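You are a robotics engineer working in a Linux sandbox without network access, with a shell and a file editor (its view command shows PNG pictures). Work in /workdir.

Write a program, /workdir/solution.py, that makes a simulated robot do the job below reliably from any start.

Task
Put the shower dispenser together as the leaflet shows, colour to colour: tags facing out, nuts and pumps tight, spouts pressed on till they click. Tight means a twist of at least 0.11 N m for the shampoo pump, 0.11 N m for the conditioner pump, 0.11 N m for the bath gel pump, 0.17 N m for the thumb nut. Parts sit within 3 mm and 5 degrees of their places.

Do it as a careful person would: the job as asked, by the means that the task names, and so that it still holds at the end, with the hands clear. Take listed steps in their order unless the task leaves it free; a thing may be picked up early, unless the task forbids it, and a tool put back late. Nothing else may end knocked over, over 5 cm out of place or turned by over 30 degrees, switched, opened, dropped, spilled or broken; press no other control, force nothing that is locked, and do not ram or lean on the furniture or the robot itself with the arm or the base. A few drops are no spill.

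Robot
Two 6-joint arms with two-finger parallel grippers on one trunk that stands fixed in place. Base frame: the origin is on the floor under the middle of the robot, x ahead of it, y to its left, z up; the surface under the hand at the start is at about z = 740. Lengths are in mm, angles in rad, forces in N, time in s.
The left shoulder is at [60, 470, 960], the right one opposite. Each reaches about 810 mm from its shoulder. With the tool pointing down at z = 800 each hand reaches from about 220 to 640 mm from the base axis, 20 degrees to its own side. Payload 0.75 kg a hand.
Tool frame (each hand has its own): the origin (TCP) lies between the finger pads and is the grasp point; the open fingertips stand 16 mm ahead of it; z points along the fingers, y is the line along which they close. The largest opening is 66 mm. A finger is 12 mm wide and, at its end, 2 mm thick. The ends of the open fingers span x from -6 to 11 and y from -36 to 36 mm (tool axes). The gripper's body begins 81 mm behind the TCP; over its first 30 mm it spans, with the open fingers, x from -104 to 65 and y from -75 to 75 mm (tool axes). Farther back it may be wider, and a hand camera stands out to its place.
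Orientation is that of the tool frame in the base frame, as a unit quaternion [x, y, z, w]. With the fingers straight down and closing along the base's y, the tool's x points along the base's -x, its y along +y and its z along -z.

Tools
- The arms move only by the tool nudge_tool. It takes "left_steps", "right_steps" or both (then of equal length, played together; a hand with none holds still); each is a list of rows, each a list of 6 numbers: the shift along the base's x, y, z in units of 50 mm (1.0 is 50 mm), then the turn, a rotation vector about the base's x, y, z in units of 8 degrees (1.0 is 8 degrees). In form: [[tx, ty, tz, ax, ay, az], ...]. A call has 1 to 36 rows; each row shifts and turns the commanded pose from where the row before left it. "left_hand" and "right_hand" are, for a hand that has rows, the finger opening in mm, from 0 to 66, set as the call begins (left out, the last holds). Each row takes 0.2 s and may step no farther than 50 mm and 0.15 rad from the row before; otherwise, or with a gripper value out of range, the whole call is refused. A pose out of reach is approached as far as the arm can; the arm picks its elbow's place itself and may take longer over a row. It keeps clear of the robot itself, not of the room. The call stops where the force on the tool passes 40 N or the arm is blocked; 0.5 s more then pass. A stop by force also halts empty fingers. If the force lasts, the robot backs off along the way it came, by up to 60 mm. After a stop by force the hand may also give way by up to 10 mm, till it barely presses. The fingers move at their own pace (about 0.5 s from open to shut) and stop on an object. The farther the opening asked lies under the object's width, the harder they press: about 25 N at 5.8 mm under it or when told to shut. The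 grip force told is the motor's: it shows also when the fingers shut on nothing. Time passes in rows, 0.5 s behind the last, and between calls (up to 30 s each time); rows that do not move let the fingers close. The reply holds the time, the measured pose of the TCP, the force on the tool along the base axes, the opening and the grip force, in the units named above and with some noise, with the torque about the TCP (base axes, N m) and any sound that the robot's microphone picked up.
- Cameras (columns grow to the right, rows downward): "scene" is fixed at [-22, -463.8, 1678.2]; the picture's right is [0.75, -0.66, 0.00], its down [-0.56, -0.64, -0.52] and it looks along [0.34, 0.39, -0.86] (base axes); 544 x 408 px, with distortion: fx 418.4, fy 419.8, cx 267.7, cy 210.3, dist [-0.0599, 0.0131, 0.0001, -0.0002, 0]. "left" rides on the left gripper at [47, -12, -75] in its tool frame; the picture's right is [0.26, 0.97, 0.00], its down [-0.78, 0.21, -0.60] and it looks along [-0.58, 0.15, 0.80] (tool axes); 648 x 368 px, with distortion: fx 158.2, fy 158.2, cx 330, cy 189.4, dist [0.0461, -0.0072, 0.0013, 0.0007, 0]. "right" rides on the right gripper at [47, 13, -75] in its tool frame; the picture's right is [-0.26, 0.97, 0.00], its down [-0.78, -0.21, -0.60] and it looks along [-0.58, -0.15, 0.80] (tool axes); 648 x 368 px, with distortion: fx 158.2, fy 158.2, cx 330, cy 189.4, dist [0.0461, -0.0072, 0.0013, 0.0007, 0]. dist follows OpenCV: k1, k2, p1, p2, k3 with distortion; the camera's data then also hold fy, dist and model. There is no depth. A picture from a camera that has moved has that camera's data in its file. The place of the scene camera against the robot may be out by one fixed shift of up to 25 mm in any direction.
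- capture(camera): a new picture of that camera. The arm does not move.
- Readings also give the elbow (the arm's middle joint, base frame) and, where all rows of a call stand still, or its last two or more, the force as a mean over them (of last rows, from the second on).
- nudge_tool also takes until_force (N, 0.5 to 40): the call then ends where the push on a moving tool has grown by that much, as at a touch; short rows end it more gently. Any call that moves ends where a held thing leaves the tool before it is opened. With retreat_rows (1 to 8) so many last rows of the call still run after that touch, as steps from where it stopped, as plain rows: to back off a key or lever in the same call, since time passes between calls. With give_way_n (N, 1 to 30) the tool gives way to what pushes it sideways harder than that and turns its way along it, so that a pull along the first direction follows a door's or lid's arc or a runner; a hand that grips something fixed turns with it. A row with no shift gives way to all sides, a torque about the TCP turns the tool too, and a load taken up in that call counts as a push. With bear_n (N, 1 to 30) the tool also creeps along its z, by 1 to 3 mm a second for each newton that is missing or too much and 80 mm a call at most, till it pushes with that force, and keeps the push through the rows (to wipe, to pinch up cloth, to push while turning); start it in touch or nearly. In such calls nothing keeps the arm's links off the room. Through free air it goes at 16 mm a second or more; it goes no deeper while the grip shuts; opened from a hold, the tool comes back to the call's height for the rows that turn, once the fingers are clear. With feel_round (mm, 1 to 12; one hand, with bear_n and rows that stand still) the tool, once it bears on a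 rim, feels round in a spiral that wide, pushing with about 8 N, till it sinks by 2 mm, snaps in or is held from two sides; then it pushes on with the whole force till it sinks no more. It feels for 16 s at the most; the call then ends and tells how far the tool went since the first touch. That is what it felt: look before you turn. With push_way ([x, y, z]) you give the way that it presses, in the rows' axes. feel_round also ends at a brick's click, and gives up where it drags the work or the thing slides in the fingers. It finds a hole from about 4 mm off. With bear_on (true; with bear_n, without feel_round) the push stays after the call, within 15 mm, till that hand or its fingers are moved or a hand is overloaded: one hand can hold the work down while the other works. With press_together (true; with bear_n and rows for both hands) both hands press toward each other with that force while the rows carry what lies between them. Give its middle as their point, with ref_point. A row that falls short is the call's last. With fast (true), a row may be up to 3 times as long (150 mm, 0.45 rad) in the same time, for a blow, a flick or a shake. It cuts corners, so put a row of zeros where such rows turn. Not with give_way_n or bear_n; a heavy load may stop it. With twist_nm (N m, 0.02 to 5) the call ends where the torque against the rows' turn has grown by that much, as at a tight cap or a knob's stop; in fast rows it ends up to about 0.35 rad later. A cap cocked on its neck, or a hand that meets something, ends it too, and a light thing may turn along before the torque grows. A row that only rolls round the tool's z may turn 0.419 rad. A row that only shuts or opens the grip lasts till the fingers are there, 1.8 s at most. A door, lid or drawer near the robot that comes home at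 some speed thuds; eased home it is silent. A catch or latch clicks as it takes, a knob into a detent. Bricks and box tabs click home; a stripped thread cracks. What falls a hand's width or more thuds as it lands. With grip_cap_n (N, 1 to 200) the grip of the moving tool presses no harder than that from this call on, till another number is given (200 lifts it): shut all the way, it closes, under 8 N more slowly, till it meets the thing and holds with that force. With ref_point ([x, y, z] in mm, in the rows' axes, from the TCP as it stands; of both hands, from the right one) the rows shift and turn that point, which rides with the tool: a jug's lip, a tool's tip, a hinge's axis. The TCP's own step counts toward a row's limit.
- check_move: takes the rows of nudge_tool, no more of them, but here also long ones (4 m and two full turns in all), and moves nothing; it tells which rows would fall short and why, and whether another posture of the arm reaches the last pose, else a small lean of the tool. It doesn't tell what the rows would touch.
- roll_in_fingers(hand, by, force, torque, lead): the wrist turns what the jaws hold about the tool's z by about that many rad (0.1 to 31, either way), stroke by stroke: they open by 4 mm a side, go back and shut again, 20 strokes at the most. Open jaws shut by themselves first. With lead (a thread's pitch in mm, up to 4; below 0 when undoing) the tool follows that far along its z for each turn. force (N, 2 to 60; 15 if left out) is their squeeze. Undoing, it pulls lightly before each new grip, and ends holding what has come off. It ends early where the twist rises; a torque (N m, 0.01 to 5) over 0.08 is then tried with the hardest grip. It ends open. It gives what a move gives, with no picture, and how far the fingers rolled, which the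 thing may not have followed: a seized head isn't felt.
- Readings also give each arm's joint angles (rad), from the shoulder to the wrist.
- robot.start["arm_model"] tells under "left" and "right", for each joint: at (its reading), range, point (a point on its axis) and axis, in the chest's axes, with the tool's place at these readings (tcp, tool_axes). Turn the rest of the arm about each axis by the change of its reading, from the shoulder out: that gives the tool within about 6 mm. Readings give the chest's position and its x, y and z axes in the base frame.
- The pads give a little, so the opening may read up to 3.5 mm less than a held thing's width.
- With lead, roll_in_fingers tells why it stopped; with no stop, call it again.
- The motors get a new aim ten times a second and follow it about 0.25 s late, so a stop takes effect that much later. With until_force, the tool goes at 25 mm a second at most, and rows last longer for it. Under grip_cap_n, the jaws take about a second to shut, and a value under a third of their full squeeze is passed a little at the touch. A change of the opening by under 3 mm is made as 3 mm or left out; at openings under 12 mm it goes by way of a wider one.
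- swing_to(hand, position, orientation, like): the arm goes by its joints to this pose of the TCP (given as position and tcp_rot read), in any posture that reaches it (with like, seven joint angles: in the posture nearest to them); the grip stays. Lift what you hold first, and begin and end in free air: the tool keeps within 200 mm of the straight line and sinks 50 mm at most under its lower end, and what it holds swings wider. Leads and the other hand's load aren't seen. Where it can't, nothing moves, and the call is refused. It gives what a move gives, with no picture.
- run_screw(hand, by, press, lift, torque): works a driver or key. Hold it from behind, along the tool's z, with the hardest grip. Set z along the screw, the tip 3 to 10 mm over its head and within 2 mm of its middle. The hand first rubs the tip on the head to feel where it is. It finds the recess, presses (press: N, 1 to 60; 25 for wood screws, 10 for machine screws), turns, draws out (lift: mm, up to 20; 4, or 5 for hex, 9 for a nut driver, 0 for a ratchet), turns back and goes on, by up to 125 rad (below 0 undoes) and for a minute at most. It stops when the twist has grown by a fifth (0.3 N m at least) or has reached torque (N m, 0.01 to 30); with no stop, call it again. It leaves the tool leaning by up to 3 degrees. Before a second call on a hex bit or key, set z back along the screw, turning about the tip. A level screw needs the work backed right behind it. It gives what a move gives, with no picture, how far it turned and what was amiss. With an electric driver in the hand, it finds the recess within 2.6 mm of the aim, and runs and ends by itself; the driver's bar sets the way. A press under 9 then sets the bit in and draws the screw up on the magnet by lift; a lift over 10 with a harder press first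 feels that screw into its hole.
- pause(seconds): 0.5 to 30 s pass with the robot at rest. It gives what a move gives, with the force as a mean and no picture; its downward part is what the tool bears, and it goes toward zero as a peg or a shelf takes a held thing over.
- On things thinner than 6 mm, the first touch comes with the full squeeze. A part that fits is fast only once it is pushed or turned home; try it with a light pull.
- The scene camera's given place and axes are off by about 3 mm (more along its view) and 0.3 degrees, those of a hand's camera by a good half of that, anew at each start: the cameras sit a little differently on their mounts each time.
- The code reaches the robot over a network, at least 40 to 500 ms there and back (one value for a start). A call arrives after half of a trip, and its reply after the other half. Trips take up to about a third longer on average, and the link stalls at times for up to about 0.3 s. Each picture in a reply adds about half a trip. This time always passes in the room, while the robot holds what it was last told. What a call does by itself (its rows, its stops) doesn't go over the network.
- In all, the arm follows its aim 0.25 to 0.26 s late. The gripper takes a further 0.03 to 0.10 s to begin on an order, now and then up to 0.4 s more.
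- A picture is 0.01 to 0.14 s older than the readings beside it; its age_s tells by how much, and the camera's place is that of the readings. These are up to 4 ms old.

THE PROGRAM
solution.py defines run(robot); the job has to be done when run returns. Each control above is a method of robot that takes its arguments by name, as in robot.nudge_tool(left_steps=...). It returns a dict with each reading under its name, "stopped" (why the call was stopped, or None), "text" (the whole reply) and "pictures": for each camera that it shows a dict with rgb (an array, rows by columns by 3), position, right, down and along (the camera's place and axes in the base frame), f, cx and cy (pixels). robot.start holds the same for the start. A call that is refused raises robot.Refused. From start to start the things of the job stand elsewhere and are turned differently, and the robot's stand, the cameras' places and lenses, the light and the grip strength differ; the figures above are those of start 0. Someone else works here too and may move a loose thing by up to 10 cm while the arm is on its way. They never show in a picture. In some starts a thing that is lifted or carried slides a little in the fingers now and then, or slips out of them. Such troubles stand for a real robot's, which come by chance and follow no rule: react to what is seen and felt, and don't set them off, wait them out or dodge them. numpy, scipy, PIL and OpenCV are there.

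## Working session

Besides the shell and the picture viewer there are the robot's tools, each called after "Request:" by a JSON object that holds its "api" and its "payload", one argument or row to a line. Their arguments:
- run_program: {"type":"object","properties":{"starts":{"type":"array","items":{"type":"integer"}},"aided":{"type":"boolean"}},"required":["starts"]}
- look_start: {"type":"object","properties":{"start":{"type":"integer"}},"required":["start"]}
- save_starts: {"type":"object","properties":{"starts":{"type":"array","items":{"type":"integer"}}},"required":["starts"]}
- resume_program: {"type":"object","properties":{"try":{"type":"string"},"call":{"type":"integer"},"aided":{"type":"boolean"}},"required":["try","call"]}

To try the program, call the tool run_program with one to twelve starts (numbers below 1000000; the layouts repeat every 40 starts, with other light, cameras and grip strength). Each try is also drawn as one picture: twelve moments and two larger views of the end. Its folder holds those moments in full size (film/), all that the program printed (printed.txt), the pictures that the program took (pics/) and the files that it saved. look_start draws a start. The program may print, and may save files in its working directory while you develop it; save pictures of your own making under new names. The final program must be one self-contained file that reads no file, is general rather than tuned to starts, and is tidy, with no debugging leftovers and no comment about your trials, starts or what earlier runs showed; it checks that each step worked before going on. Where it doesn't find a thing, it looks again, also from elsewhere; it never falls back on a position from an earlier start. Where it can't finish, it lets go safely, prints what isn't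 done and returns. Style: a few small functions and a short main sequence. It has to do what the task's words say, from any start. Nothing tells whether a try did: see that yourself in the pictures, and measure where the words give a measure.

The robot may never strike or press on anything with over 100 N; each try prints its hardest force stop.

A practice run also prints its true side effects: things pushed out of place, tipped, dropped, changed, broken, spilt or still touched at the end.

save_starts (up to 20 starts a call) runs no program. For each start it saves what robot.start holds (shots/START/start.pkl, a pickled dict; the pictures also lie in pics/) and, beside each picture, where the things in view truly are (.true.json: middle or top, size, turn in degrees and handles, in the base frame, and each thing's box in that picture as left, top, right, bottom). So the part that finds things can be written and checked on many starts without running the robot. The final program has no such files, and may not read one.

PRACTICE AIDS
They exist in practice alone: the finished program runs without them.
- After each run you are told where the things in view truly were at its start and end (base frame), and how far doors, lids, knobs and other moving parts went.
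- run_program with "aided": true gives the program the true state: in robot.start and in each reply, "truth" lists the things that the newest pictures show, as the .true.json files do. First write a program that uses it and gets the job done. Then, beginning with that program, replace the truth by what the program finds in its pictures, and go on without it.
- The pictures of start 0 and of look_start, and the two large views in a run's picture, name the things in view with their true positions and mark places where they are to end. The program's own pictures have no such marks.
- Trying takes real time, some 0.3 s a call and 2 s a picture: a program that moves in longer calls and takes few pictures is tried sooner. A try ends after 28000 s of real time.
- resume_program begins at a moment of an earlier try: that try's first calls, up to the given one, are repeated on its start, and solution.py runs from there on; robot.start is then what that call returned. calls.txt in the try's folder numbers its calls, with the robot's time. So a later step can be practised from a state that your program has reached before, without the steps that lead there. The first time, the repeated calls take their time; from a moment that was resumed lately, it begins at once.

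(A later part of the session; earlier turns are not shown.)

```bash
cd /workdir; cat src/f_bench.py
```

```text
from e_plan import *  # DEV

# ---------------------------------------------------------------- what is where

PRODUCT = {"green": "shampoo", "pink": "conditioner", "yellow": "bath gel"}
MIDDLE_OF_TABLE = (180, 750, -400, 400)
HOLDER_VIEWS = ((50, 15, 0, 0), (30, 10, 55, 0), (90, 30, 45, 45), (70, 30, 0, 0), (30, 10, -55, 0), (90, 30, -45, -45))
TABLE_VIEWS = ((270, 130), (420, 130), (560, 150), (570, 450), (420, 450), (260, 450))


class Bench:
    """The two arms and all that is known of the things on the table."""

    def __init__(self, robot):
        def three(kind, y, z):
            return [kind(f"{PRODUCT[colour]} {kind.__name__.lower()}", shift(x, y, z), colour) for colour, x in BAY.items()]
        self.robot, self.calibration, self.waiting = robot, Calibration(), []
        self.arms = [Arm(robot, side, self.calibration) for side in SHOULDER]
        self.holder, self.plate, self.plate_rest = Holder("holder", np.eye(4)), Plate("lock plate", shift(0, ROW, 121.5)), PlateRest("plate rest")
        tags, refills, pumps, spouts = three(Tag, CLIP, 8), three(Refill, ROW, 8), three(Pump, ROW, 132), three(Spout, ROW, 158)
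        nuts = [Nut("thumb nut", shift(x, ROW, 127.5)) for x in (-POST, POST)]
        self.steps = [tags, refills, [self.plate], nuts, pumps, spouts]
        self.things = [self.holder, Leaflet("leaflet"), Roll("roll"), PumpStand("pump stand"), self.plate, self.plate_rest,
                       TagStand("tag stand"), *refills, *pumps, *spouts, *tags, *nuts]

    def known(self, *but):
        """The things whose poses are known; those that sit on the holder go with it."""
        for thing in self.things:
            if thing.seat is not None:
                thing.pose = self.calibration.holder() @ thing.seat
        return [thing for thing in self.things if thing.pose is not None and thing not in but]

    def built(self):
        return self.holder, *(thing for thing in self.things if thing.done)

    def room(self, *but):
        return Room([(thing, thing.pose) for thing in self.known(*but)])

    def loose_parts(self):
        return [thing for thing in self.known() if thing.place is not None and thing.seat is None]

    def view(self, picture, *but):
        """A picture as a view of the base frame, with all that may hide a thing in it."""
        frame = inv(self.calibration.camera(picture))
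        return picture, frame, picture.screens + [(thing.model, frame @ thing.pose) for thing in self.known(*but)]


def move(bench, arm, q, opening=None):
    """Take an arm, with what it holds, to some joint readings."""
    paths = (route(bench.room(), arm, arm.q, q, opening or arm.opening, arm.held, arm.in_hand, tries) for tries in (0, 2000) if q is not None)
    path = next(filter(None, paths), None)
    if path is None:
        raise Trouble(f"the {arm.side} arm finds no clear way")
    arm.parked = False
    arm.follow(path, opening=opening if arm.held is None else None)


def park(bench, arm):
    if not arm.parked:
        move(bench, arm, home(arm))
        arm.parked = True


def travel(bench, arm, q, opening=None):
    """Move an arm once the other has made way."""
    for other in bench.arms:
        if other is not arm:
            park(bench, other)
    move(bench, arm, q, opening)


def bearing(arm, point):
    return np.arctan2(*(point[:2] - SHOULDER[arm.side][:2])[::-1])


def look_from(bench, places, opening=14):
    """A picture from the first of some (arm, tool pose) that can be got to: a list of one, or of none."""
    room = bench.room()
    for arm, tool in places:
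        if room.strain(arm, tool, opening, -10 * UP) < 4.5 and route(room, arm, arm.q, arm.joints(tool), opening, arm.held, arm.in_hand):
            travel(bench, arm, arm.joints(tool), opening)
            return [arm.look()]
    return []


def stances(arm, spot, yaw, lean=0, aside=0.0):
    """Poses of a hand at a spot, leaning out more and more."""
    return [(arm, shift(*spot) @ tool_down(yaw, lean * DEG, bearing(arm, spot) + aside)) for lean in range(lean, 66, 8)]


def look_at(bench, point, normal):
    """A close picture of a point, from the side that a normal tells."""
    def cost(place):
        arm, tool = place
        sight = point - apply(tool, arm.mount[:3, 3])
        return norm(sight) / 40 + leaning(tool) + arm.parked + norm(point - SHOULDER[arm.side]) / 100 - 12 * min(-unit(sight) @ normal, 0.65) - sight[0] / 200
    places = [(arm, shift(*point) @ tool_down(yaw * DEG, lean * DEG, bearing(arm, point)) @ shift(0.66 * far, 0, -far))
              for arm, far, yaw, lean in product(bench.arms, (65, 110, 170), range(0, 360, 20), (0, 15, 30, 45, 60))]
    return look_from(bench, sorted(places, key=cost), 66)


@lru_cache(1)
def joined(things):
    """One model of the holder and the parts on it."""
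    return Model([(material, apply(thing.place, corners)) for thing in things for material, corners in thing.model.pieces], 2.5)


def fit_holder(bench, view, guesses, reaches=(10, 8, 6, 4, 3, 2)):
    """The holder's pose in the camera's frame, from the best of some guesses in the base frame."""
    picture, frame, screens = view
    fits = [Fit([(picture, np.eye(4), screens)], joined(bench.built()), frame @ guess, [10] * 3 + [0.06] * 3, reaches) for guess in guesses]
    return max(fits, key=Fit.worth)


def sight_holder(bench, picture, camera):
    """Find the holder anywhere in one picture."""
    found = Finder([picture], [camera], MIDDLE_OF_TABLE).scan(bench.holder, np.eye(4), 2)
    guesses = [pose @ spin @ shift(y=y) for (_, pose), spin, y in product(found, spins(2), (-12, 0, 12))]
    fit = fit_holder(bench, (picture, inv(camera), None), guesses)
    note('sight holder', fit.share, fit.count, six_of(camera @ fit.pose) / UNITS)  # DEV
    if fit.share < 0.5 or fit.count < 80:
        return False
    bench.calibration.loosen_holder(30, camera @ fit.pose)
    bench.holder.seat = np.eye(4)
    return True


def watch_holder(bench, picture, off=0.0):
    """Refine the calibration by a picture of the holder, which may show up to twice `off` mm from where it should.

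    Tells whether the holder was there; None if too little of it is in view.
    """
    calibration = bench.calibration
    guesses = [calibration.holder() @ shift(x, y) for x, y in {(0, 0), (off, 0), (-off, 0), (0, off), (0, -off)}]
    fit = fit_holder(bench, bench.view(picture, *bench.built()), guesses, (10, 8) * (off > 0) + (6, 4, 3, 2))
    if fit.worth() < (0.48 if off else 0.4):
        note('holder unseen', fit.share, fit.count, fit.shown)  # DEV
        return False if fit.shown > 100 and fit.share < 0.33 else None
    calibration.loosen_joints(picture.arm.side)
    calibration.learn(lambda x: inv(calibration.camera(picture, x)) @ calibration.holder(x), fit)
    return True


def find_holder_again(bench):
    """Look where the holder has got to."""
    for normal in (UP, *-np.eye(3)[:2], np.eye(3)[1]):
        for picture in look_at(bench, apply(bench.calibration.holder(), (0, -40, 130)), normal):
            bench.calibration.loosen_holder(20)
            if watch_holder(bench, picture, 13) or sight_holder(bench, picture, bench.calibration.camera(picture)) and watch_holder(bench, picture):
                return
    raise Trouble("the holder is not to be seen")


def check_holder(bench, picture):
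    bench.calibration.loosen_holder(0.5)
    if watch_holder(bench, picture) is False:
        raise Moved("the holder is not where it was")


def watch_fingers(bench, picture):
    """Refine the camera's place on the hand by how it shows the fingers."""
    def expected(x=None):
        return inv(bench.calibration.mount(picture.arm, x))
    model = picture.screens[0][0]
    bench.calibration.learn(expected, Fit([(picture, np.eye(4), [])], model, expected(), [1.5] * 3 + [0.003] * 3, (10, 6, 4, 3, 2)))
    picture.screens = [(model, expected())]


def calibrate(bench, arm, first):
    """Look at the holder from several sides, to learn where the hand truly is."""
    good = 0
    for back, lean, yaw, aside in HOLDER_VIEWS * 2:
        centre = bench.calibration.holder()[:3, 3]
        way = bearing(arm, centre)
        spot = centre + apply(turn(2, way + aside * DEG), (-back, 0, 200))
        for picture in look_from(bench, stances(arm, spot, way + yaw * DEG, lean, aside * DEG), 66 if good % 3 else 30):
            watch_fingers(bench, picture)
            if good or not first or sight_holder(bench, picture, bench.calibration.camera(picture)):
                good += bool(watch_holder(bench, picture, 13 * (good < 3)))
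            first = True
        if good == len(HOLDER_VIEWS):
            return
    if good < 3:
        raise Trouble(f"the {arm.side} camera does not show the holder")


def table_views(bench, arm):
    out = np.sign(SHOULDER[arm.side][1])
    for x, y in TABLE_VIEWS:
        yield from look_from(bench, stances(arm, np.array([x, y * out, 980]), -15 * DEG * out))


def find_holder(bench):
    picture = Picture(bench.robot.capture(camera="scene")["pictures"]["scene"])
    if not sight_holder(bench, picture, picture.given):
        if not any(sight_holder(bench, view, view.given) for arm in bench.arms for view in table_views(bench, arm)):
            raise Trouble("the holder is not to be seen")


def find_things(bench, pictures, things, area=WHOLE_TABLE):
    """Look for some things in pictures: first the plain cases, lying the usual way, then the others."""
    finder = Finder(pictures, [bench.calibration.camera(picture) for picture in pictures], area)
    for thing in bench.known():
        finder.rule_out(thing)
    for (least, ways), thing in product(((0.62, 1), (0.44, None)), things):
        if thing.pose is None:
            thing.pose = finder.find(thing, thing.rests[:ways], bench.known(), least)
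            if thing.pose is not None:
                note('found', thing.name, finder.last, six_of(thing.pose) / UNITS)  # DEV
                finder.rule_out(thing)


def take_stock(bench):
    """Look over the whole table for everything that is not on the holder."""
    pictures = [picture for arm in bench.arms[::-1] for picture in table_views(bench, arm)]
    loose = [thing for thing in bench.things if thing.seat is None and thing is not bench.plate_rest]
    for thing in loose:
        thing.pose = thing.pose if isinstance(thing, Fixture) else None
    find_things(bench, pictures, loose)


def get_bearings(bench):
    for arm in bench.arms:
        park(bench, arm)
    find_holder(bench)
    for arm in bench.arms:
        calibrate(bench, arm, arm is bench.arms[0])
    take_stock(bench)
    if bench.plate.pose is not None:
        bench.plate_rest.pose = bench.plate.pose @ inv(Plate.rests[0])
```

```bash
cd /workdir; cat src/g_job.py
```

```text
from f_bench import *  # DEV
from notes import compare, checkpoint  # DEV

# ---------------------------------------------------------------- close looks


def around(pose, reach):
    x, y = pose[:2, 3]
    return x - reach, x + reach, y - reach, y + reach


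def locate(bench, picture, thing):
    """Bring the pose of a loose thing up to date from a close picture; it becomes None if the thing is gone."""
    view, old = bench.view(picture, thing), thing.pose
    fits = [fit_on_table([view], thing, old, 5)]
    if fits[0].share < 0.75:
        found = Finder([picture], [inv(view[1])], around(old, 24)).scan(thing, shift(*-old[:2, 3], -TABLE) @ old, 3)
        fits += [fit_on_table([view], thing, pose, 5) for _, pose in found]
    fit = max(fits, key=Fit.worth)
    note('locate', thing.name, fit.share, fit.count, gap(old, fit.pose) / UNITS, compare(bench, thing, fit.pose))  # DEV
    thing.last_seen, thing.pose = old, thing.turned_like(fit.pose, old) if fit.share > 0.5 else None
    if thing.pose is None:
        thing.not_at.append(old)
        find_things(bench, [picture], [thing], around(old, 130))


def search(bench, thing):
    """Look for a thing round where it was last seen, then all over the table, then from lower down."""
    def look_round(spot, reach):
        arm = min(bench.arms, key=lambda arm: norm(spot[:3, 3] - SHOULDER[arm.side]))
        way, pictures = bearing(arm, spot[:, 3]), []
        for aside in (0, 0.8, -0.8):
            if thing.pose is None:
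                eye = np.r_[spot[:2, 3], TABLE] + apply(turn(2, way + aside), (-60, 0, 175))
                pictures += look_from(bench, stances(arm, eye, way + aside))
                find_things(bench, pictures, [thing] * (len(pictures) > 1), around(spot, reach))
    if thing.last_seen is not None:
        look_round(thing.last_seen, 170)
    if thing.pose is None:
        take_stock(bench)
    for x, y in product((300, 550), (-400, -150, 150, 400)):
        look_round(on_table(x, y, 0), 170)
    if thing.pose is None:
        raise Trouble(f"the {thing.name} is not to be seen")


def ink(picture, pose, low, high):
    """How dark the darkest line is between two heights on the front of a tag at a pose in the camera's frame."""
    face = np.stack(np.meshgrid(np.arange(-14, 15), -2, np.arange(low - 7, high + 8), indexing="ij"), -1)[:, 0]
    light = np.log(sample(picture.rgb, picture.pixels(apply(pose, face))).sum(2) + 20.0).mean(0)
    return max(min(light[k - 7:k].max(), light[k:k + 8].max()) - light[k] for k in range(7, len(light) - 7))


def read_tag(bench, tag):
    """Find out which face of a tag bears the print, looking first at the likelier one, and flip its pose to suit."""
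    front = np.array([-1, 0, 0]) if tag.last_seen is None else -tag.pose[:3, 1]
    tag.pose = max((tag.pose @ spin for spin in spins(2)), key=lambda pose: -pose[:3, 1] @ (front + 2 * UP))
    for side in (-1, 1):
        for picture in look_at(bench, apply(tag.pose, tag.model.centre), side * tag.pose[:3, 1]):
            locate(bench, picture, tag)
            if tag.pose is None:
                return
            frame, lying = inv(bench.calibration.camera(picture)), abs(tag.pose[2, 1]) > 0.7
            facing = [tag.pose @ flip for flip in tag.flips if inv(frame @ tag.pose @ flip)[1, 3] < 0]
            pose = max(facing, key=lambda pose: pose[2, 2] * (not lying) + ink(picture, frame @ pose, 25, 29) - ink(picture, frame @ pose, 5, 9))
            note('ink', side, ink(picture, frame @ pose, 14, 22))  # DEV
            printed = ink(picture, frame @ pose, 14, 22) > 0.08
            if printed or lying:
                tag.pose = pose if printed else pose @ turn(2, np.pi)
                return


def study_grip(bench, arm):
    """Measure how the held thing sits in the fingers; gives the picture."""
    picture, thing = arm.look(), arm.held
    view = [(picture, inv(bench.calibration.mount(arm)), None)]
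    fit = Fit(view, thing.model, arm.in_hand, [1.2, 0.3, 0.4, 0.008, 0.008 + thing.swing / 10, 0.015], about=PADS)
    for swing in sorted({0, thing.swing}):
        if fit.share < 0.7:
            guesses = [shift(*-slid * arm.tool()[2, :3]) @ PADS @ turn(1, swung) @ inv(PADS) @ arm.in_hand
                       for slid, swung in product((0, 4.5), {0, swing, -swing})]
            fits = [Fit(view, thing.model, guess, [2, 0.3, 0.6, 0.008, 0.008 + swing, 0.015], (8, 6, 4, 3, 2), PADS) for guess in guesses]
            fit = max([fit, *fits], key=lambda other: other.worth() + 0.12 * (other is fit))
    if isinstance(thing, Spout):
        fit = max((Fit(view, thing.model, fit.pose @ turn(2, yaw), [0.3, 0.3, 0.2, 0.004, 0.004, 0.1]) for yaw in (0, 0.16, -0.16)), key=Fit.worth)
    note('in hand', thing.name, fit.share, fit.count, six_of(inv(PADS) @ fit.pose @ inv(arm.in_hand) @ PADS) / UNITS)  # DEV
    if fit.share > 0.45:
        arm.in_hand = thing.turned_like(fit.pose, arm.in_hand)
    picture.screens.append((thing.model, view[0][1] @ arm.in_hand))
    return picture


def check_seat(bench, part):
    """Make sure by a picture that a part sits where it has been put."""
    def seated(picture):
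        watch_holder(bench, picture)
        view = bench.view(picture, part)
        fit = Fit([view], part.model, part.pose, [1.5, 1.5, 1 + part.thread / 2, 0.02, 0.02, 0.04])
        miss = six_of(inv(part.pose) @ part.turned_like(fit.pose, part.pose))
        note('seat', part.name, fit.share, fit.count, miss / UNITS, compare(bench, part, part.pose))  # DEV
        return fit.share > 0.4 and norm(miss[:3]) < 4.5 + part.thread / 2 and norm(miss[3:]) < 6 * DEG

    if not any(seated(arm.look()) for arm in bench.arms if not arm.parked):
        normals = -bench.holder.pose[:3, 1], UP, bench.holder.pose[:3, 1]
        if not any(seated(picture) for normal in normals for picture in look_at(bench, apply(part.pose, part.model.points[0]), normal)):
            part.last_seen, part.pose, part.seat = part.pose, None, None
            raise Trouble(f"the {part.name} does not sit right")


# ---------------------------------------------------------------- handling


def above(hold):
    return hold.arm.joints(shift(*hold.way) @ hold.pose @ hold.grip)


def choose(bench, thing, plan):
    """The first of the ways to move a thing, as plan(room, holds) gives them, for which the arm finds its routes."""
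    room = bench.room(thing)
    holds = [Hold(0, arm, inv(arm.in_hand), arm.opening + 1.5) for arm in bench.arms if arm.held is thing]
    options = list(plan(room, holds or list(takes(room, all_holds(bench.arms, thing), thing, thing.pose))))
    for tries, put in product((0, 400), options):
        arm, start = put.arm, put.arm.q if holds else above(put.then)
        if route(room, arm, start, above(put), put.width, thing, inv(put.grip), tries):
            if holds or route(bench.room(), arm, arm.q, start, min(66, put.width + WIDE), tries=tries):
                note('chose', thing.name, arm.side, put.cost, put.width, put.pose[:3, 3], leaning(put.pose @ put.grip) / 1.2 / DEG, tries)  # DEV
                return put
    raise OutOfReach(f"no hand can move the {thing.name}")


def approach(bench, thing, plan):
    """Bring a hand over a thing till a close picture shows it there; gives how to take it and where to put it."""
    for _ in range(5):
        if thing.pose is None:
            search(bench, thing)
        if isinstance(thing, Tag):
            read_tag(bench, thing)
        if thing.pose is None:
            continue
        lay_bare(bench, thing)
        put = choose(bench, thing, plan)
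        travel(bench, put.arm, above(put.then), min(66, put.width + WIDE))
        locate(bench, put.arm.look(), thing)
        for hold in takes(bench.room(thing), [put.then], thing, thing.pose) if thing.pose is not None else ():
            if norm(gap(hold.pose @ hold.grip, put.then.pose @ put.grip) * [1, 1, 1, 50, 50, 50]) < 12:
                return hold, put
    raise Trouble(f"the {thing.name} does not stay where it is seen")


def grasp(hold):
    arm, tool = hold.arm, hold.pose @ hold.grip
    arm.go(shift(*hold.way * 0.7) @ tool)
    arm.go(shift(*unit(hold.way) * 3) @ tool, 15)
    arm.settle(tool, 1.0)
    arm.jaws(0)
    note('grasp', hold.width, arm.opening, arm.grip, six_of(inv(tool) @ arm.tool()) / UNITS)  # DEV
    if not max(0.8, hold.width - 4.5) < arm.opening < hold.width + 3:
        raise Trouble("the fingers did not shut as they should")


def pick_up(bench, thing, hold):
    arm = hold.arm
    grasp(hold)
    x, _, z = (inv(arm.tool()) @ hold.pose @ hold.grip)[:3, 3]
    arm.hold(thing, shift(x, 0, z) @ inv(hold.grip))
    thing.pose = None
    arm.go(shift(*hold.way) @ hold.pose @ hold.grip, 12)
    study_grip(bench, arm)


def height_over(arm, tool):
    return (arm.tool() @ PADS - tool @ PADS)[2, 3]


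def sink(arm, tool, floor):
    """Lower the held part step by step, till it is down to a height over a pose or sinks no more; gives its height."""
    before, height = np.inf, height_over(arm, tool)
    while floor < height < before - 1:
        arm.go(shift(z=height - 3) @ tool, 3, 2)
        before, height = height, height_over(arm, tool)
    note('sink', gap(tool, arm.tool()) / UNITS)  # DEV
    return height


def pass_ledge(arm, tool, ledge):
    """Lower the held part into an opening, feeling round for it if the part catches."""
    part, floor = arm.held, max(0, ledge - 30)
    arm.go(shift(z=ledge + 6) @ tool, 15)
    arm.settle(shift(z=ledge + 5.5) @ tool, 0.7)
    arm.go(shift(z=ledge - 2) @ tool, 3, 0)
    height = sink(arm, tool, floor - 5)
    for size, rock in ((0.7, 0), (1, 0.7), (1.3, 2.5), (0.7, 1.5), (1.7, 0), (0, 0)):
        if height < -4:
            break
        if height < floor + 7 and (floor or isinstance(part, Spout) or arm.side_play() < 5):
            return
        if size:
            arm.rake(shift(z=height_over(arm, tool) - 0.5) @ tool, size * part.feel, rock / part.model.corners[:, 0].max())
            dropped = height_over(arm, tool) < height - 1.5
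            note('raked', size, gap(tool, arm.tool()) / UNITS)  # DEV
            height = sink(arm, shift(*gap(tool, arm.tool())[:2] * dropped) @ tool, floor - 5)
    if not (isinstance(part, Pump) and height < ledge + 7 < 20):
        raise Trouble(f"the {part.name} does not go in")


def press_home(bench, arm, goal):
    """Turn a spout to the front and press till it clicks; from then on it must not be twisted, or its pump comes loose."""
    for _ in range(2):
        study_grip(bench, arm)
        pose = arm.tool() @ arm.in_hand
        note('yaw', yaw_of(inv(pose) @ goal) / DEG)  # DEV
        if abs(yaw_of(inv(pose) @ goal)) < 1.5 * DEG:
            break
        arm.go(pose @ turn(2, yaw_of(inv(pose) @ goal)) @ inv(arm.in_hand), 5, 1.5)
    tool = shift(z=-2) @ arm.tool()
    for push in (9, 13, 17, 22, 28):
        if "snap" not in arm.sounds:
            arm.follow(arm.path([tool] * 2), -push * UP)
            note('press', push, gap(tool, arm.tool()) / UNITS, arm.reply[arm.side + '_wrist_force'], arm.sounds)  # DEV
    arm.relax()
    if "snap" not in arm.sounds:
        raise Trouble(f"the {arm.held.name} does not click")


def release(arm):
    thing, rise = arm.held, way_up(arm.held, arm.tool() @ arm.in_hand, inv(arm.in_hand))
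    thing.pose = arm.tool() @ arm.in_hand
    arm.hold(None)
    arm.jaws(min(66, arm.opening + 1.5 + NARROW))
    arm.go(shift(*rise) @ arm.tool(), 15)


def put_in(bench, arm, goal):
    """Put the held part on the holder and let go of it once it is down."""
    part, seat = arm.held, inv(bench.calibration.holder()) @ goal
    travel(bench, arm, arm.joints(shift(*way_up(part, goal, inv(arm.in_hand), part.ledges)) @ goal @ inv(arm.in_hand)))
    check_holder(bench, study_grip(bench, arm))
    note('hover', compare(bench, part, arm.tool() @ arm.in_hand))  # DEV
    tool, arm.sounds = bench.calibration.holder() @ seat @ inv(arm.in_hand), ""
    for ledge in part.ledges:
        pass_ledge(arm, tool, ledge)
    if isinstance(part, Spout):
        press_home(bench, arm, bench.calibration.holder() @ seat)
    part.seat, part.turned = seat, 0.0
    release(arm)
    note('placed', compare(bench, part, bench.calibration.holder() @ seat))  # DEV


def put_down(bench, arm, spot):
    """Set the held thing down on the table."""
    tool = shift(z=-SET_DOWN) @ spot @ inv(arm.in_hand)
    travel(bench, arm, arm.joints(shift(*way_up(arm.held, spot, inv(arm.in_hand))) @ tool))
    arm.go(shift(z=7) @ tool, 15)
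    arm.go(shift(z=-2) @ tool, 3, 2)
    note('set down', gap(tool, arm.tool()) / UNITS)  # DEV
    release(arm)


def stroke(arm, axis, grip, first, last, part, slowly):
    """Grip a part anew and turn it, fast while it is far from the thread's end; tells whether the twist stopped it."""
    arm.swing(axis, grip, arm.angle_round(axis, grip, first, last), first, 0.4)
    arm.settle(axis @ turn(2, first) @ grip, 1.8)
    arm.jaws(0)
    if abs(arm.opening + 1 - part.hold[1]) > 3.5:
        raise Trouble(f"the {part.name} is not between the fingers")
    span, step = (0.9, 0.04) if slowly else (first - last, 0.4) if part.turned + first - last < part.whole_turn() - 1.2 else (5, 0.14)
    try:
        arm.swing(shift(z=-1.5) @ axis, grip, first, max(last, first - span), step, twist_nm=part.twists[slowly])
    except Stopped:
        if "torque" not in arm.reply["stopped"]:
            raise
    turned, tight = first - arm.angle_round(axis, grip, first, last), bool(arm.reply["stopped"])
    note('stroke', turned, tight, arm.opening, gap(axis @ turn(2, first - turned) @ grip, arm.tool())[:5] / UNITS[:5], arm.reply[arm.side + '_moment'], arm.sounds)  # DEV
    part.turned += max(turned, 0.1)
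    arm.jaws(part.hold[1] + NARROW)
    return tight


def screw_tight(bench, part):
    """Run a part down its thread till the twist grows, then tighten it slowly."""
    worth, *choice = best_stroke(bench.room(part), bench.arms, part, bench.calibration.holder() @ part.place)
    if not worth:
        raise OutOfReach(f"no hand can turn the {part.name}")
    arm, grip, first, last = choice
    note('screw', arm.side, leaning(grip) / 1.2 / DEG, first - last)  # DEV
    travel(bench, arm, arm.joints(shift(z=40) @ bench.calibration.holder() @ part.place @ turn(2, first) @ grip), part.hold[1] + NARROW)
    check_holder(bench, arm.look())
    axis, stops = bench.calibration.holder() @ part.place, 0
    arm.go(shift(z=part.thread) @ axis @ turn(2, first) @ grip, 12)
    while stops < 2 or stops < 5 and part.turned < part.whole_turn() - 2:
        rise = shift(z=0.6 * part.thread * max(0, 1 - part.turned / part.whole_turn()))
        part.seat = rise @ part.place
        stops = stops + 1 if stroke(arm, rise @ axis, grip, first, last, part, stops > 0) else 0
        if part.turned > 1.3 * part.whole_turn() + 8:
            raise Trouble(f"the {part.name} does not get tight")
    note('screwed', part.turned / 2 / np.pi, compare(bench, part, bench.calibration.holder() @ part.place))  # DEV
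    part.seat = part.place
    arm.go(shift(z=45) @ arm.tool(), 15)


def fetch(bench, part, plan):
    """Get a part into a hand; gives where to put it."""
    if any(arm.held is part for arm in bench.arms):
        return choose(bench, part, plan)
    hold, put = approach(bench, part, plan)
    pick_up(bench, part, hold)
    return put


def bring(bench, part):
    """Take a part to its place on the holder, if need be by way of the table."""
    def goal():
        return bench.calibration.holder() @ part.place @ shift(z=part.thread)

    for _ in range(4):
        put = fetch(bench, part, lambda room, holds: transfers(room, bench.arms, holds, part, goal()))
        if norm(gap(put.pose, goal())[:3]) < 1:
            return put_in(bench, put.arm, put.pose)
        put_down(bench, put.arm, put.pose)
    raise Trouble(f"the {part.name} cannot be brought to its place")


# ---------------------------------------------------------------- making room


def move_aside(bench, part, way=()):
    """Put a part where it is easy to take and not in the holder's way."""
    def plan(room, holds):
        later = Room(room.poses + [(Dispenser, pose) for pose in (bench.holder.pose, *way[::-3])])
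        return set_downs(later, holds, part, usual_holds(bench.arms, part), (380, 0.8 * SHOULDER[holds[0].arm.side][1])) if holds else []

    put = fetch(bench, part, plan)
    put_down(bench, put.arm, put.pose)


def drag(bench, thing, hold, way):
    """Slide the holder or the pump stand over the table, pulling as hard as it takes."""
    arm, pull = hold.arm, np.zeros(3)
    note('drag', thing.name, arm.side, hold.grip[:3, 3], gap(way[0], way[-1]) / UNITS)  # DEV
    travel(bench, arm, above(hold), min(66, hold.width + WIDE))
    if thing is bench.holder:
        check_holder(bench, arm.look())
    grasp(hold)
    for pose in way[1:] + way[-1:] * 4:
        if norm(gap(arm.tool(), way[-1] @ hold.grip)[:2]) > 4:
            arm.follow(arm.path(line(arm.tool(), pose @ hold.grip, 6)), pull)
            pull += 0.12 * gap(arm.tool(), pose @ hold.grip)[:3] * [1, 1, 0]
            pull *= min(1, 14 / norm(pull))
            note('pull', pull, gap(arm.tool(), pose @ hold.grip) / UNITS)  # DEV
    arm.relax()
    arm.hold(thing, inv(hold.grip))
    release(arm)
    if thing is bench.holder:
        bench.calibration.loosen_holder(0, thing.pose)
        find_holder_again(bench)


def pull_holder(bench, hold, way):
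    for part in in_the_way(bench.loose_parts(), way):
        move_aside(bench, part, way)
    drag(bench, bench.holder, hold, way)


def blockers(bench, part):
    """The things that have to make way before a part can be taken."""
    others = sorted(bench.known(part), key=lambda thing: (isinstance(thing, (Holder, PumpStand)), norm(gap(thing.pose, part.pose)[:2])))[::-1]
    if take_cost(bench.arms, bench.room(part).poses, part) < AWKWARD:
        return []
    movable = [thing for thing in others if isinstance(thing, PumpStand) or thing in bench.loose_parts() or (thing,) == bench.built()]
    stay, found = [(thing, thing.pose) for thing in others if thing not in movable], []
    limit = max(AWKWARD, take_cost(bench.arms, stay, part) + 6)
    for thing in movable:
        if norm(gap(thing.pose, part.pose)[:2]) > 300 or take_cost(bench.arms, [*stay, (thing, thing.pose)], part) < limit:
            stay.append((thing, thing.pose))
        else:
            found.append(thing)
    return found[::-1]


def lay_bare(bench, part):
    """Move away whatever keeps the hands from a part."""
    for thing in blockers(bench, part):
        note('blocked', part.name, 'by', thing.name)  # DEV
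        if thing in bench.waiting:
            continue
        bench.waiting.append(part)
        if isinstance(thing, PumpStand):
            thing.first_pose = thing.pose if thing.first_pose is None else thing.first_pose
            for _, hold, way in stand_shifts(bench.room(), bench.arms, thing, part)[:1]:
                drag(bench, thing, hold, way)
        elif thing is bench.holder:
            fixed = [(other, other.pose) for other in bench.known() if isinstance(other, Fixture)]
            options = islice(pulls(bench.room(), bench.arms, thing, bench.loose_parts()), 40)
            options = [(cost + take_cost(bench.arms, [*fixed, (thing, way[-1])], part), hold, way) for cost, hold, way in options if not in_the_way([part], way)]
            for _, hold, way in sorted(options, key=itemgetter(0))[:1]:
                pull_holder(bench, hold, way)
        else:
            move_aside(bench, thing)
        bench.waiting.pop()


def make_room(bench):
    """Draw the holder within easy reach, and fetch the parts that lie on it or that it would hide once it is full."""
    for _ in range(4):
        best = next(pulls(bench.room(), bench.arms, bench.holder, bench.loose_parts()), [np.inf])
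        note('remoteness', remoteness(bench.holder.pose, bench.loose_parts()), best[0])  # DEV
        if best[0] > remoteness(bench.holder.pose, bench.loose_parts()):
            break
        pull_holder(bench, *best[1:])
    for part in bench.loose_parts():
        later = [(thing, thing.pose) for thing in bench.known() if isinstance(thing, Fixture) and not isinstance(thing, PumpStand)]
        hidden = isinstance(part, (Nut, Pump, Spout)) and take_cost(bench.arms, [*later, (Dispenser, bench.holder.pose)], part) > AWKWARD
        if hidden or in_the_way([part], [bench.holder.pose]):
            note('early', part.name, hidden)  # DEV
            move_aside(bench, part)


# ---------------------------------------------------------------- the job


def back_off(bench):
    """After a trouble: note what has left the fingers, and take the working hand up."""
    for arm in bench.arms:
        if not arm.parked:
            if arm.held is not None and ("left the tool" in str(arm.reply["stopped"]) or arm.opening < max(0.8, arm.held_width - 8)):
                arm.held.last_seen = arm.tool() @ arm.in_hand
                arm.hold(None)
            if arm.held is None:
                arm.jaws(min(66, arm.opening + NARROW))
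            rise = 45 if arm.held is None else max(arm.held.ledges) + 25
            top = min(arm.tool()[2, 3], TABLE + 150) + rise
            path = [arm.joints(shift(z=z) @ arm.tool()) for z in np.arange(0, max(1, top - arm.tool()[2, 3]), 8)]
            arm.follow([arm.q] + [q for q in path if q is not None])


def install(bench, part):
    for attempts_left in range(5, -1, -1):
        try:
            if part.seat is None:
                bring(bench, part)
            if not isinstance(part, Spout):
                check_seat(bench, part)
            if part.thread:
                screw_tight(bench, part)
            part.done = True
            return
        except Trouble as trouble:
            note('TROUBLE', trouble)  # DEV
            checkpoint(bench, None)  # DEV
            back_off(bench)
            if not attempts_left:
                raise
            if isinstance(trouble, Moved):
                find_holder_again(bench)


def next_part(bench, step):
    """Of a step's parts that are left, one that lies free and belongs farthest from the hand on its side."""
    def urgency(part):
        if part.pose is None:
            return 0
        covered = bench.room(part).distance(load_points(part, shift(z=12) @ part.pose)).min() == 0
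        shoulder = SHOULDER["left" if part.pose[1, 3] > 0 else "right"]
        return norm((bench.holder.pose @ part.place)[:3, 3] - shoulder) - 200 * covered
    return max((part for part in step if not part.done), key=urgency, default=None)


def assemble(bench):
    if bench.built() == (bench.holder,):  # DEV
        checkpoint(bench, bench.holder)  # DEV
        make_room(bench)  # DEV
    for step in bench.steps:
        while part := next_part(bench, step):
            checkpoint(bench, part)  # DEV
            install(bench, part)


def let_go(bench, arm):
    """Set down what a hand still holds, and take the hand away."""
    if arm.held is not None:
        put_down(bench, arm, choose(bench, arm.held, lambda room, holds: set_downs(room, holds, arm.held)).pose)
    park(bench, arm)


def run(robot):
    bench = Bench(robot)
    try:
        get_bearings(bench)
        assemble(bench)
    except Trouble as trouble:
        print(f"Stopped: {trouble}. Not done:", ", ".join(part.name for step in bench.steps for part in step if not part.done))
    for arm in bench.arms:
        try:
            let_go(bench, arm)
        except Trouble as trouble:
            print(f"The {arm.side} hand is not clear: {trouble}.")
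```

```bash
cd /workdir; ls runs | tail -8; for s in 6 16 9; do echo "== $s"; grep -v -E "^ *[0-9.]* *(learn|found|settle)" runs/042_start$s/notes.txt | tail -40 | cut -c1-200; done
```

```text
041_start80
041_start99
042_start16
042_start32
042_start35
042_start39
042_start6
042_start9
== 6
[13 t29 p5] learn 0.61 517 before [-0.36  0.7   0.48 -0.2  -0.01 -0.14] holder [462.63  25.21 -82.89]
[15 t31 p6] learn 0.78 292 before [ 0.18  0.09  0.2  -0.07 -0.   -0.11] holder [462.61  25.2  -82.88]
[15 t31 p6] learn 0.59 436 before [ 0.28 -0.02 -0.28 -0.02 -0.32 -0.09] holder [462.64  25.09 -82.91]
[18 t40 p7] learn 0.70 264 before [-0.6  -0.97 -1.08 -0.11  0.52  0.06] holder [462.64  25.09 -82.91]
[18 t40 p7] learn 0.64 570 before [ -1.15 -18.46   1.49  -0.11   2.06  -2.67] holder [474.96  36.26 -81.34]
[20 t43 p8] learn 0.74 282 before [ 0.2   0.79 -0.59 -0.06  0.1   0.13] holder [474.9   36.23 -81.35]
[20 t43 p8] learn 0.60 474 before [-0.79 -1.5   0.52 -1.14  0.49  0.2 ] holder [471.98  34.28 -81.87]
[22 t46 p9] learn 0.78 295 before [ 0.42  0.44 -0.87  0.05 -0.01  0.08] holder [471.68  34.07 -81.93]
[22 t46 p9] learn 0.63 463 before [ 1.35 -0.21 -1.04 -0.66 -0.01  0.12] holder [470.33  34.12 -82.37]
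[24 t49 p10] learn 0.68 256 before [-0.05 -0.14  0.34  0.01  0.39  0.05] holder [470.35  34.24 -82.4 ]
[24 t49 p10] learn 0.53 513 before [-0.35  1.38  0.55  1.22 -0.06 -0.06] holder [471.12  34.79 -82.28]
[26 t51 p11] learn 0.80 302 before [ 0.34  0.09 -0.87  0.06  0.08  0.08] holder [471.06  34.71 -82.28]
[26 t51 p11] learn 0.55 580 before [1.2  0.12 0.17 1.21 0.31 0.02] holder [471.72  35.48 -82.24]
[28 t53 p12] learn 0.80 302 before [ 0.21 -0.08 -0.38  0.02  0.09  0.05] holder [471.7   35.45 -82.24]
[28 t53 p12] learn 0.56 559 before [ 0.06 -0.25 -0.72 -0.31 -0.55  0.09] holder [471.89  35.4  -82.17]
[53 t81 p24] found leaflet [0.63 0.64] [597.84  68.26 740.32  -0.08   0.6  -91.26]
[53 t81 p24] found roll [0.29 0.78] [ 820.37 -553.21  739.45    0.36    0.42    9.55]
[53 t81 p24] found lock plate [0.41 0.71] [339.13 252.59 753.17   0.17  -0.12  92.06]
[53 t81 p24] found conditioner refill [0.57 0.85] [573.89 375.66 741.19   0.13  -0.03  53.97]
[53 t81 p24] found bath gel refill [0.65 0.66] [455.45 473.21 737.75   0.1   -0.21  33.04]
[53 t81 p24] found conditioner pump [0.6  0.76] [ 309.65 -109.02  757.55    5.01   81.16   -5.91]
[53 t81 p24] found bath gel pump [0.43 0.63] [ 374.96 -336.36  760.32   35.32   81.1   -37.33]
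[53 t81 p24] found shampoo spout [0.67 0.7 ] [ 366.41 -441.14  743.49   -0.16   -0.08   59.53]
[53 t81 p24] found thumb nut [0.27 1.  ] [ 691.77 -215.56  740.14   -0.01    0.01   -0.  ]
[53 t81 p24] found thumb nut [0.42 0.63] [ 357.95 -245.53  741.67   -0.01    0.01   -0.  ]
[53 t81 p24] found pump stand [0.4  0.46] [ 532.32 -300.22  738.53    0.05    0.15   92.24]
[53 t81 p24] found tag stand [0.47 0.48] [423.6  261.75 736.91   0.08  -0.04  82.61]
[53 t81 p24] found shampoo pump [0.29 0.75] [ 597.69 -349.12  754.83   72.78   51.26  -89.56]
[53 t81 p24] found conditioner spout [0.72 0.52] [ 286.38 -290.98  739.97   -0.02    0.02   16.6 ]
[53 t81 p24] found bath gel spout [0.84 0.54] [ 541.7  -447.74  740.02   -0.03    0.     81.7 ]
[53 t81 p24] found shampoo tag [0.51 0.75] [430.84 321.43 745.85   0.19   0.13 -99.56]
[53 t81 p24] found conditioner tag [0.62 0.49] [413.87 168.6  739.84   0.35   0.38  82.26]
[53 t81 p24] found bath gel tag [0.33 0.67] [421.7  235.71 738.16   0.49  -0.47 -97.74]
[53 t81 p24] ===== holder real 157
[53 t81 p24] remoteness 10.62 8.05
[55 t109 p25] locate conditioner tag 0.86 56 [ 1.9  -2.69  2.1   0.03  0.47  0.51] TRUE [-77.   -4.1   3.1] yaw 0 tilt 0
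[55 t109 p25] ink -1 0.29
[55 t109 p25] chose conditioner tag left 7.75 5 [295. 455. 744.] 40.00 0
[57 t117 p26] locate conditioner tag 1.00 49 [-6.06  0.4   0.13  0.05 -0.47 -0.11] TRUE [-75.8   2.    2.9] yaw 0 tilt 0
[59 t120 p26] STOPPED stopped in row 4 (left hand): the force on the tool passed its limit at 44 N (the readings are from after the stop); the commanded pose is now the measured one
== 16
[9 t24 p3] learn 0.91 960 before [-1.59  0.9  -1.28 -0.13  0.25  0.12] holder [536.29  51.99 -77.84]
[11 t27 p4] learn 0.74 278 before [-0.1   0.12  0.84 -0.01  0.3   0.04] holder [536.45  51.82 -77.93]
[11 t27 p4] learn 0.94 839 before [ 0.49 -0.29 -0.18 -0.01 -0.11  0.03] holder [536.47  52.18 -77.78]
[13 t31 p5] learn 0.80 300 before [ 0.35 -0.21 -0.56 -0.08 -0.1  -0.05] holder [536.4   52.17 -77.77]
[13 t31 p5] learn 0.91 756 before [ 0.75  0.63  0.46 -0.2  -0.07 -0.05] holder [536.1   52.82 -77.65]
[15 t33 p6] learn 0.83 308 before [ 0.18  0.03 -0.16 -0.09 -0.13 -0.05] holder [536.07  52.87 -77.64]
[15 t33 p6] learn 0.92 686 before [ 0.75 -0.47 -0.44 -0.36 -0.22 -0.08] holder [535.99  53.02 -77.45]
[18 t43 p7] learn 0.66 246 before [ 1.5  -0.04  0.61  0.21  0.16 -0.23] holder [535.99  53.02 -77.45]
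[18 t43 p7] learn 0.90 905 before [ 14.5  -12.53  -5.81  -0.9   -2.99  -1.52] holder [539.12  54.81 -76.93]
[20 t46 p8] learn 0.80 305 before [ 1.03  1.33 -3.35  0.13  0.17  0.09] holder [538.7   54.36 -76.98]
[20 t46 p8] learn 0.96 642 before [ 1.   -1.07  1.37 -0.42 -0.58 -0.22] holder [538.09  53.49 -77.05]
[22 t49 p9] learn 0.74 280 before [ 0.63  0.7  -1.96  0.13  0.05  0.05] holder [537.63  53.15 -77.13]
[22 t49 p9] learn 0.93 699 before [ 2.49  0.34 -0.9   0.09 -0.65 -0.21] holder [537.47  53.47 -77.24]
[24 t53 p10] learn 0.70 264 before [-0.   -0.24 -0.29  0.    0.31 -0.06] holder [537.51  53.55 -77.24]
[24 t53 p10] learn 0.91 927 before [-0.84  0.39 -0.69 -0.02  0.15  0.06] holder [537.7   53.84 -77.22]
[26 t56 p11] learn 0.77 293 before [ 0.36  0.28 -1.22  0.04  0.18  0.04] holder [537.61  53.77 -77.24]
[26 t56 p11] learn 0.92 917 before [ 0.69 -0.62 -0.36 -0.19  0.11 -0.01] holder [537.88  54.14 -77.21]
[28 t58 p12] learn 0.81 306 before [ 0.32  0.14 -1.12  0.03  0.17  0.02] holder [537.86  54.11 -77.21]
[28 t58 p12] learn 0.89 906 before [ 0.57  0.19 -0.05 -0.07  0.09  0.1 ] holder [537.63  54.   -77.26]
[53 t92 p24] found leaflet [0.71 0.79] [672.75  70.06 741.51  -0.41   0.72 -94.  ]
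[53 t92 p24] found roll [0.33 0.99] [ 823.38 -516.07  739.29   -0.01    0.05   -0.  ]
[53 t92 p24] found pump stand [0.52 0.84] [ 579.4  -268.69  741.13   -0.35   -0.08   84.33]
[53 t92 p24] found lock plate [0.39 0.9 ] [317.95 364.73 751.03   0.06  -0.01  92.82]
[53 t92 p24] found tag stand [0.54 0.91] [395.26 383.66 740.09  -0.43   0.34  88.49]
[53 t92 p24] found shampoo refill [0.54 0.96] [533.45 364.4  739.47   0.16   0.16  43.54]
[53 t92 p24] found conditioner refill [0.63 0.89] [583.01 259.75 738.75   0.23  -0.06  52.08]
[53 t92 p24] found bath gel refill [0.55 0.88] [598.87 485.78 738.56   0.15  -0.45  80.44]
[53 t92 p24] found shampoo pump [0.28 0.91] [ 564.69 -319.92  760.02   -2.23   80.8     2.58]
[53 t92 p24] found conditioner pump [0.59 0.91] [ 235.9  -270.61  757.86 -124.73    5.12  124.93]
[53 t92 p24] found bath gel pump [0.54 0.88] [ 291.85 -206.99  757.32   19.53   78.25  -23.24]
[53 t92 p24] found shampoo spout [0.79 0.95] [ 403.05 -437.67  741.45    0.     -0.02 -112.95]
[53 t92 p24] found conditioner spout [0.84 0.76] [ 358.88 -106.48  740.79    0.2    -0.09  -80.46]
[53 t92 p24] found bath gel spout [0.85 0.71] [389.23 189.29 738.82   0.04   0.03 113.46]
[53 t92 p24] found shampoo tag [0.6  0.91] [396.93 461.7  745.3    0.15   0.17 -90.64]
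[53 t92 p24] found conditioner tag [0.76 0.81] [393.11 305.35 744.88   0.16   0.01 -89.93]
[53 t92 p24] found bath gel tag [0.56 0.63] [395.47 383.08 745.22   0.11  -0.33 -92.14]
[53 t92 p24] found thumb nut [0.61 0.92] [ 375.64 -343.91  741.64   -0.07    0.     -0.  ]
[53 t92 p24] found thumb nut [0.49 0.96] [348.15 -33.6  740.98  -0.05   0.01  -0.  ]
[53 t92 p24] ===== holder real 123
[53 t92 p24] remoteness 39.85 9.77
== 9
[53 t89 p24] found lock plate [0.34 0.88] [317.12 256.94 751.91  -0.39   0.2   91.33]
[53 t89 p24] found tag stand [0.52 0.9 ] [397.4  314.68 739.96  -0.11   0.33  93.65]
[53 t89 p24] found shampoo refill [0.49 0.65] [522.59 237.68 738.91   0.14  -0.2   93.77]
[53 t89 p24] found bath gel refill [0.52 0.71] [573.71 474.93 738.87   0.33  -0.23  33.23]
[53 t89 p24] found shampoo pump [0.29 0.74] [ 612.98 -269.16  758.93  -88.46   46.46   97.43]
[53 t89 p24] found conditioner pump [0.63 0.89] [ 329.56 -432.18  758.12   87.32   43.03 -101.39]
[53 t89 p24] found bath gel pump [0.57 0.84] [ 320.64 -334.34  758.92  116.11    6.69 -130.91]
[53 t89 p24] found shampoo spout [0.69 0.85] [ 482.62 -448.45  740.23   -0.08    0.04   50.74]
[53 t89 p24] found conditioner spout [0.51 0.76] [ 659.55 -433.76  740.24   -0.03   -0.02   38.6 ]
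[53 t89 p24] found shampoo tag [0.63 0.93] [393.35 392.83 744.88   0.5   -0.53 -86.58]
[53 t89 p24] found bath gel tag [0.49 0.74] [398.45 314.04 745.3    0.42  -0.57 -86.74]
[53 t89 p24] found thumb nut [0.51 0.77] [341.84 -15.81 741.38  -0.01   0.    -0.  ]
[53 t89 p24] found thumb nut [0.39 0.81] [ 476.63 -329.74  740.36   -0.04   -0.03    0.  ]
[53 t89 p24] found pump stand [0.45 0.56] [ 547.03 -290.92  740.35   -0.13    0.07   94.05]
[53 t89 p24] found conditioner refill [0.53 0.5 ] [540.34 327.15 738.12   0.54   1.51  79.01]
[53 t89 p24] found bath gel spout [0.85 0.58] [ 296.6  -125.83  740.18   -0.03   -0.01  -36.16]
[53 t89 p24] found conditioner tag [0.62 0.57] [403.97 237.87 745.42  -0.04   0.28 -82.02]
[53 t89 p24] ===== holder real 131
[53 t89 p24] remoteness 36.52 7.17
[53 t89 p24] drag holder left [127.82   6.02  74.06] [-67.11  25.79   0.     0.     0.    26.26] [([513.0, 4.0, 809.0], 57.0, 0)]
[55 t110 p25] learn 0.92 552 before [ 0.41 -0.04 -0.33 -0.46 -0.1   0.21] holder [507.78   7.7   56.6 ]
[61 t118 p25] settle 3 [-0.72 -1.   -1.09 -0.09 -0.14 -0.04]
[62 t119 p25] grasp 13 12.50 33.00 [-0.42 -0.48 -1.01  0.08  0.16 -0.07] [([513.0, 5.0, 809.0], 57.0, 0)]
[63 t121 p25] pull [-0.59 -0.14  0.  ] [-4.94 -1.16 -1.4   0.27  0.59 -0.3 ] [([510.0, 8.0, 809.0], 59.0, 0)]
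[64 t122 p25] pull [-1.28 -0.61  0.  ] [-5.68 -3.89 -1.34 -0.02  0.57 -0.59] [([504.0, 13.0, 809.0], 62.0, 0)]
[65 t124 p25] pull [-1.95 -1.22  0.  ] [-5.64 -5.13 -1.37 -0.24  0.55 -0.43] [([498.0, 16.0, 809.0], 65.0, 0)]
[66 t125 p25] pull [-2.47 -1.65  0.  ] [-4.28 -3.52 -1.54 -0.63  0.45 -0.31] [([491.0, 17.0, 809.0], 68.0, 0)]
[67 t127 p25] pull [-2.63 -1.69  0.  ] [-1.32 -0.39 -1.34 -0.46  0.46 -0.13] [([482.0, 16.0, 809.0], 71.0, 0)]
[68 t128 p25] pull [-2.56 -1.46  0.  ] [ 0.55  1.95 -1.26 -0.44  0.38  0.13] [([475.0, 16.0, 809.0], 74.0, 0)]
[69 t130 p25] pull [-2.36 -1.04  0.  ] [ 1.66  3.51 -1.14 -0.11  0.36  0.3 ] [([468.0, 17.0, 809.0], 77.0, 0)]
[70 t131 p25] pull [-2.05 -0.56  0.  ] [ 2.59  3.96 -1.15  0.08  0.19  0.47] [([462.0, 20.0, 809.0], 80.0, 0)]
[71 t133 p25] pull [-1.7   0.04  0.  ] [ 2.89  5.01 -0.99  0.11  0.02  0.41] [([456.0, 23.0, 809.0], 83.0, 0)]
[72 t134 p25] pull [-1.45  0.76  0.  ] [ 2.1   5.98 -1.08  0.46  0.22  0.43] [([450.0, 26.0, 809.0], 85.0, 0)]
[73 t136 p25] pull [-0.98  1.35  0.  ] [ 3.9   4.97 -1.01  0.32 -0.05  0.19] [([449.0, 27.0, 809.0], 86.0, 0)]
[74 t137 p25] pull [-0.51  1.92  0.  ] [ 3.91  4.77 -0.71  0.36 -0.12  0.21] [([449.0, 27.0, 809.0], 86.0, 0)]
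[75 t138 p25] pull [-0.05  2.48  0.  ] [ 3.83  4.67 -0.72  0.32 -0.27  0.16] [([449.0, 27.0, 809.0], 86.0, 0)]
[76 t140 p25] pull [0.38 3.03 0.  ] [ 3.65  4.58 -0.5   0.38 -0.35  0.18] [([449.0, 27.0, 809.0], 86.0, 0)]
[81 t146 p26] learn 0.87 934 before [ 0.04 10.56  0.32  0.58 -0.33 -2.9 ] holder [445.33  28.08  85.84]
[81 t146 p26] dragged [440.35  33.74 740.     0.     0.    83.01] [445.33  28.08 740.     0.     0.    85.84] [([449.0, 27.0, 809.0], 86.0, 0)]
[81 t146 p26] remoteness 4.64 6.02
```

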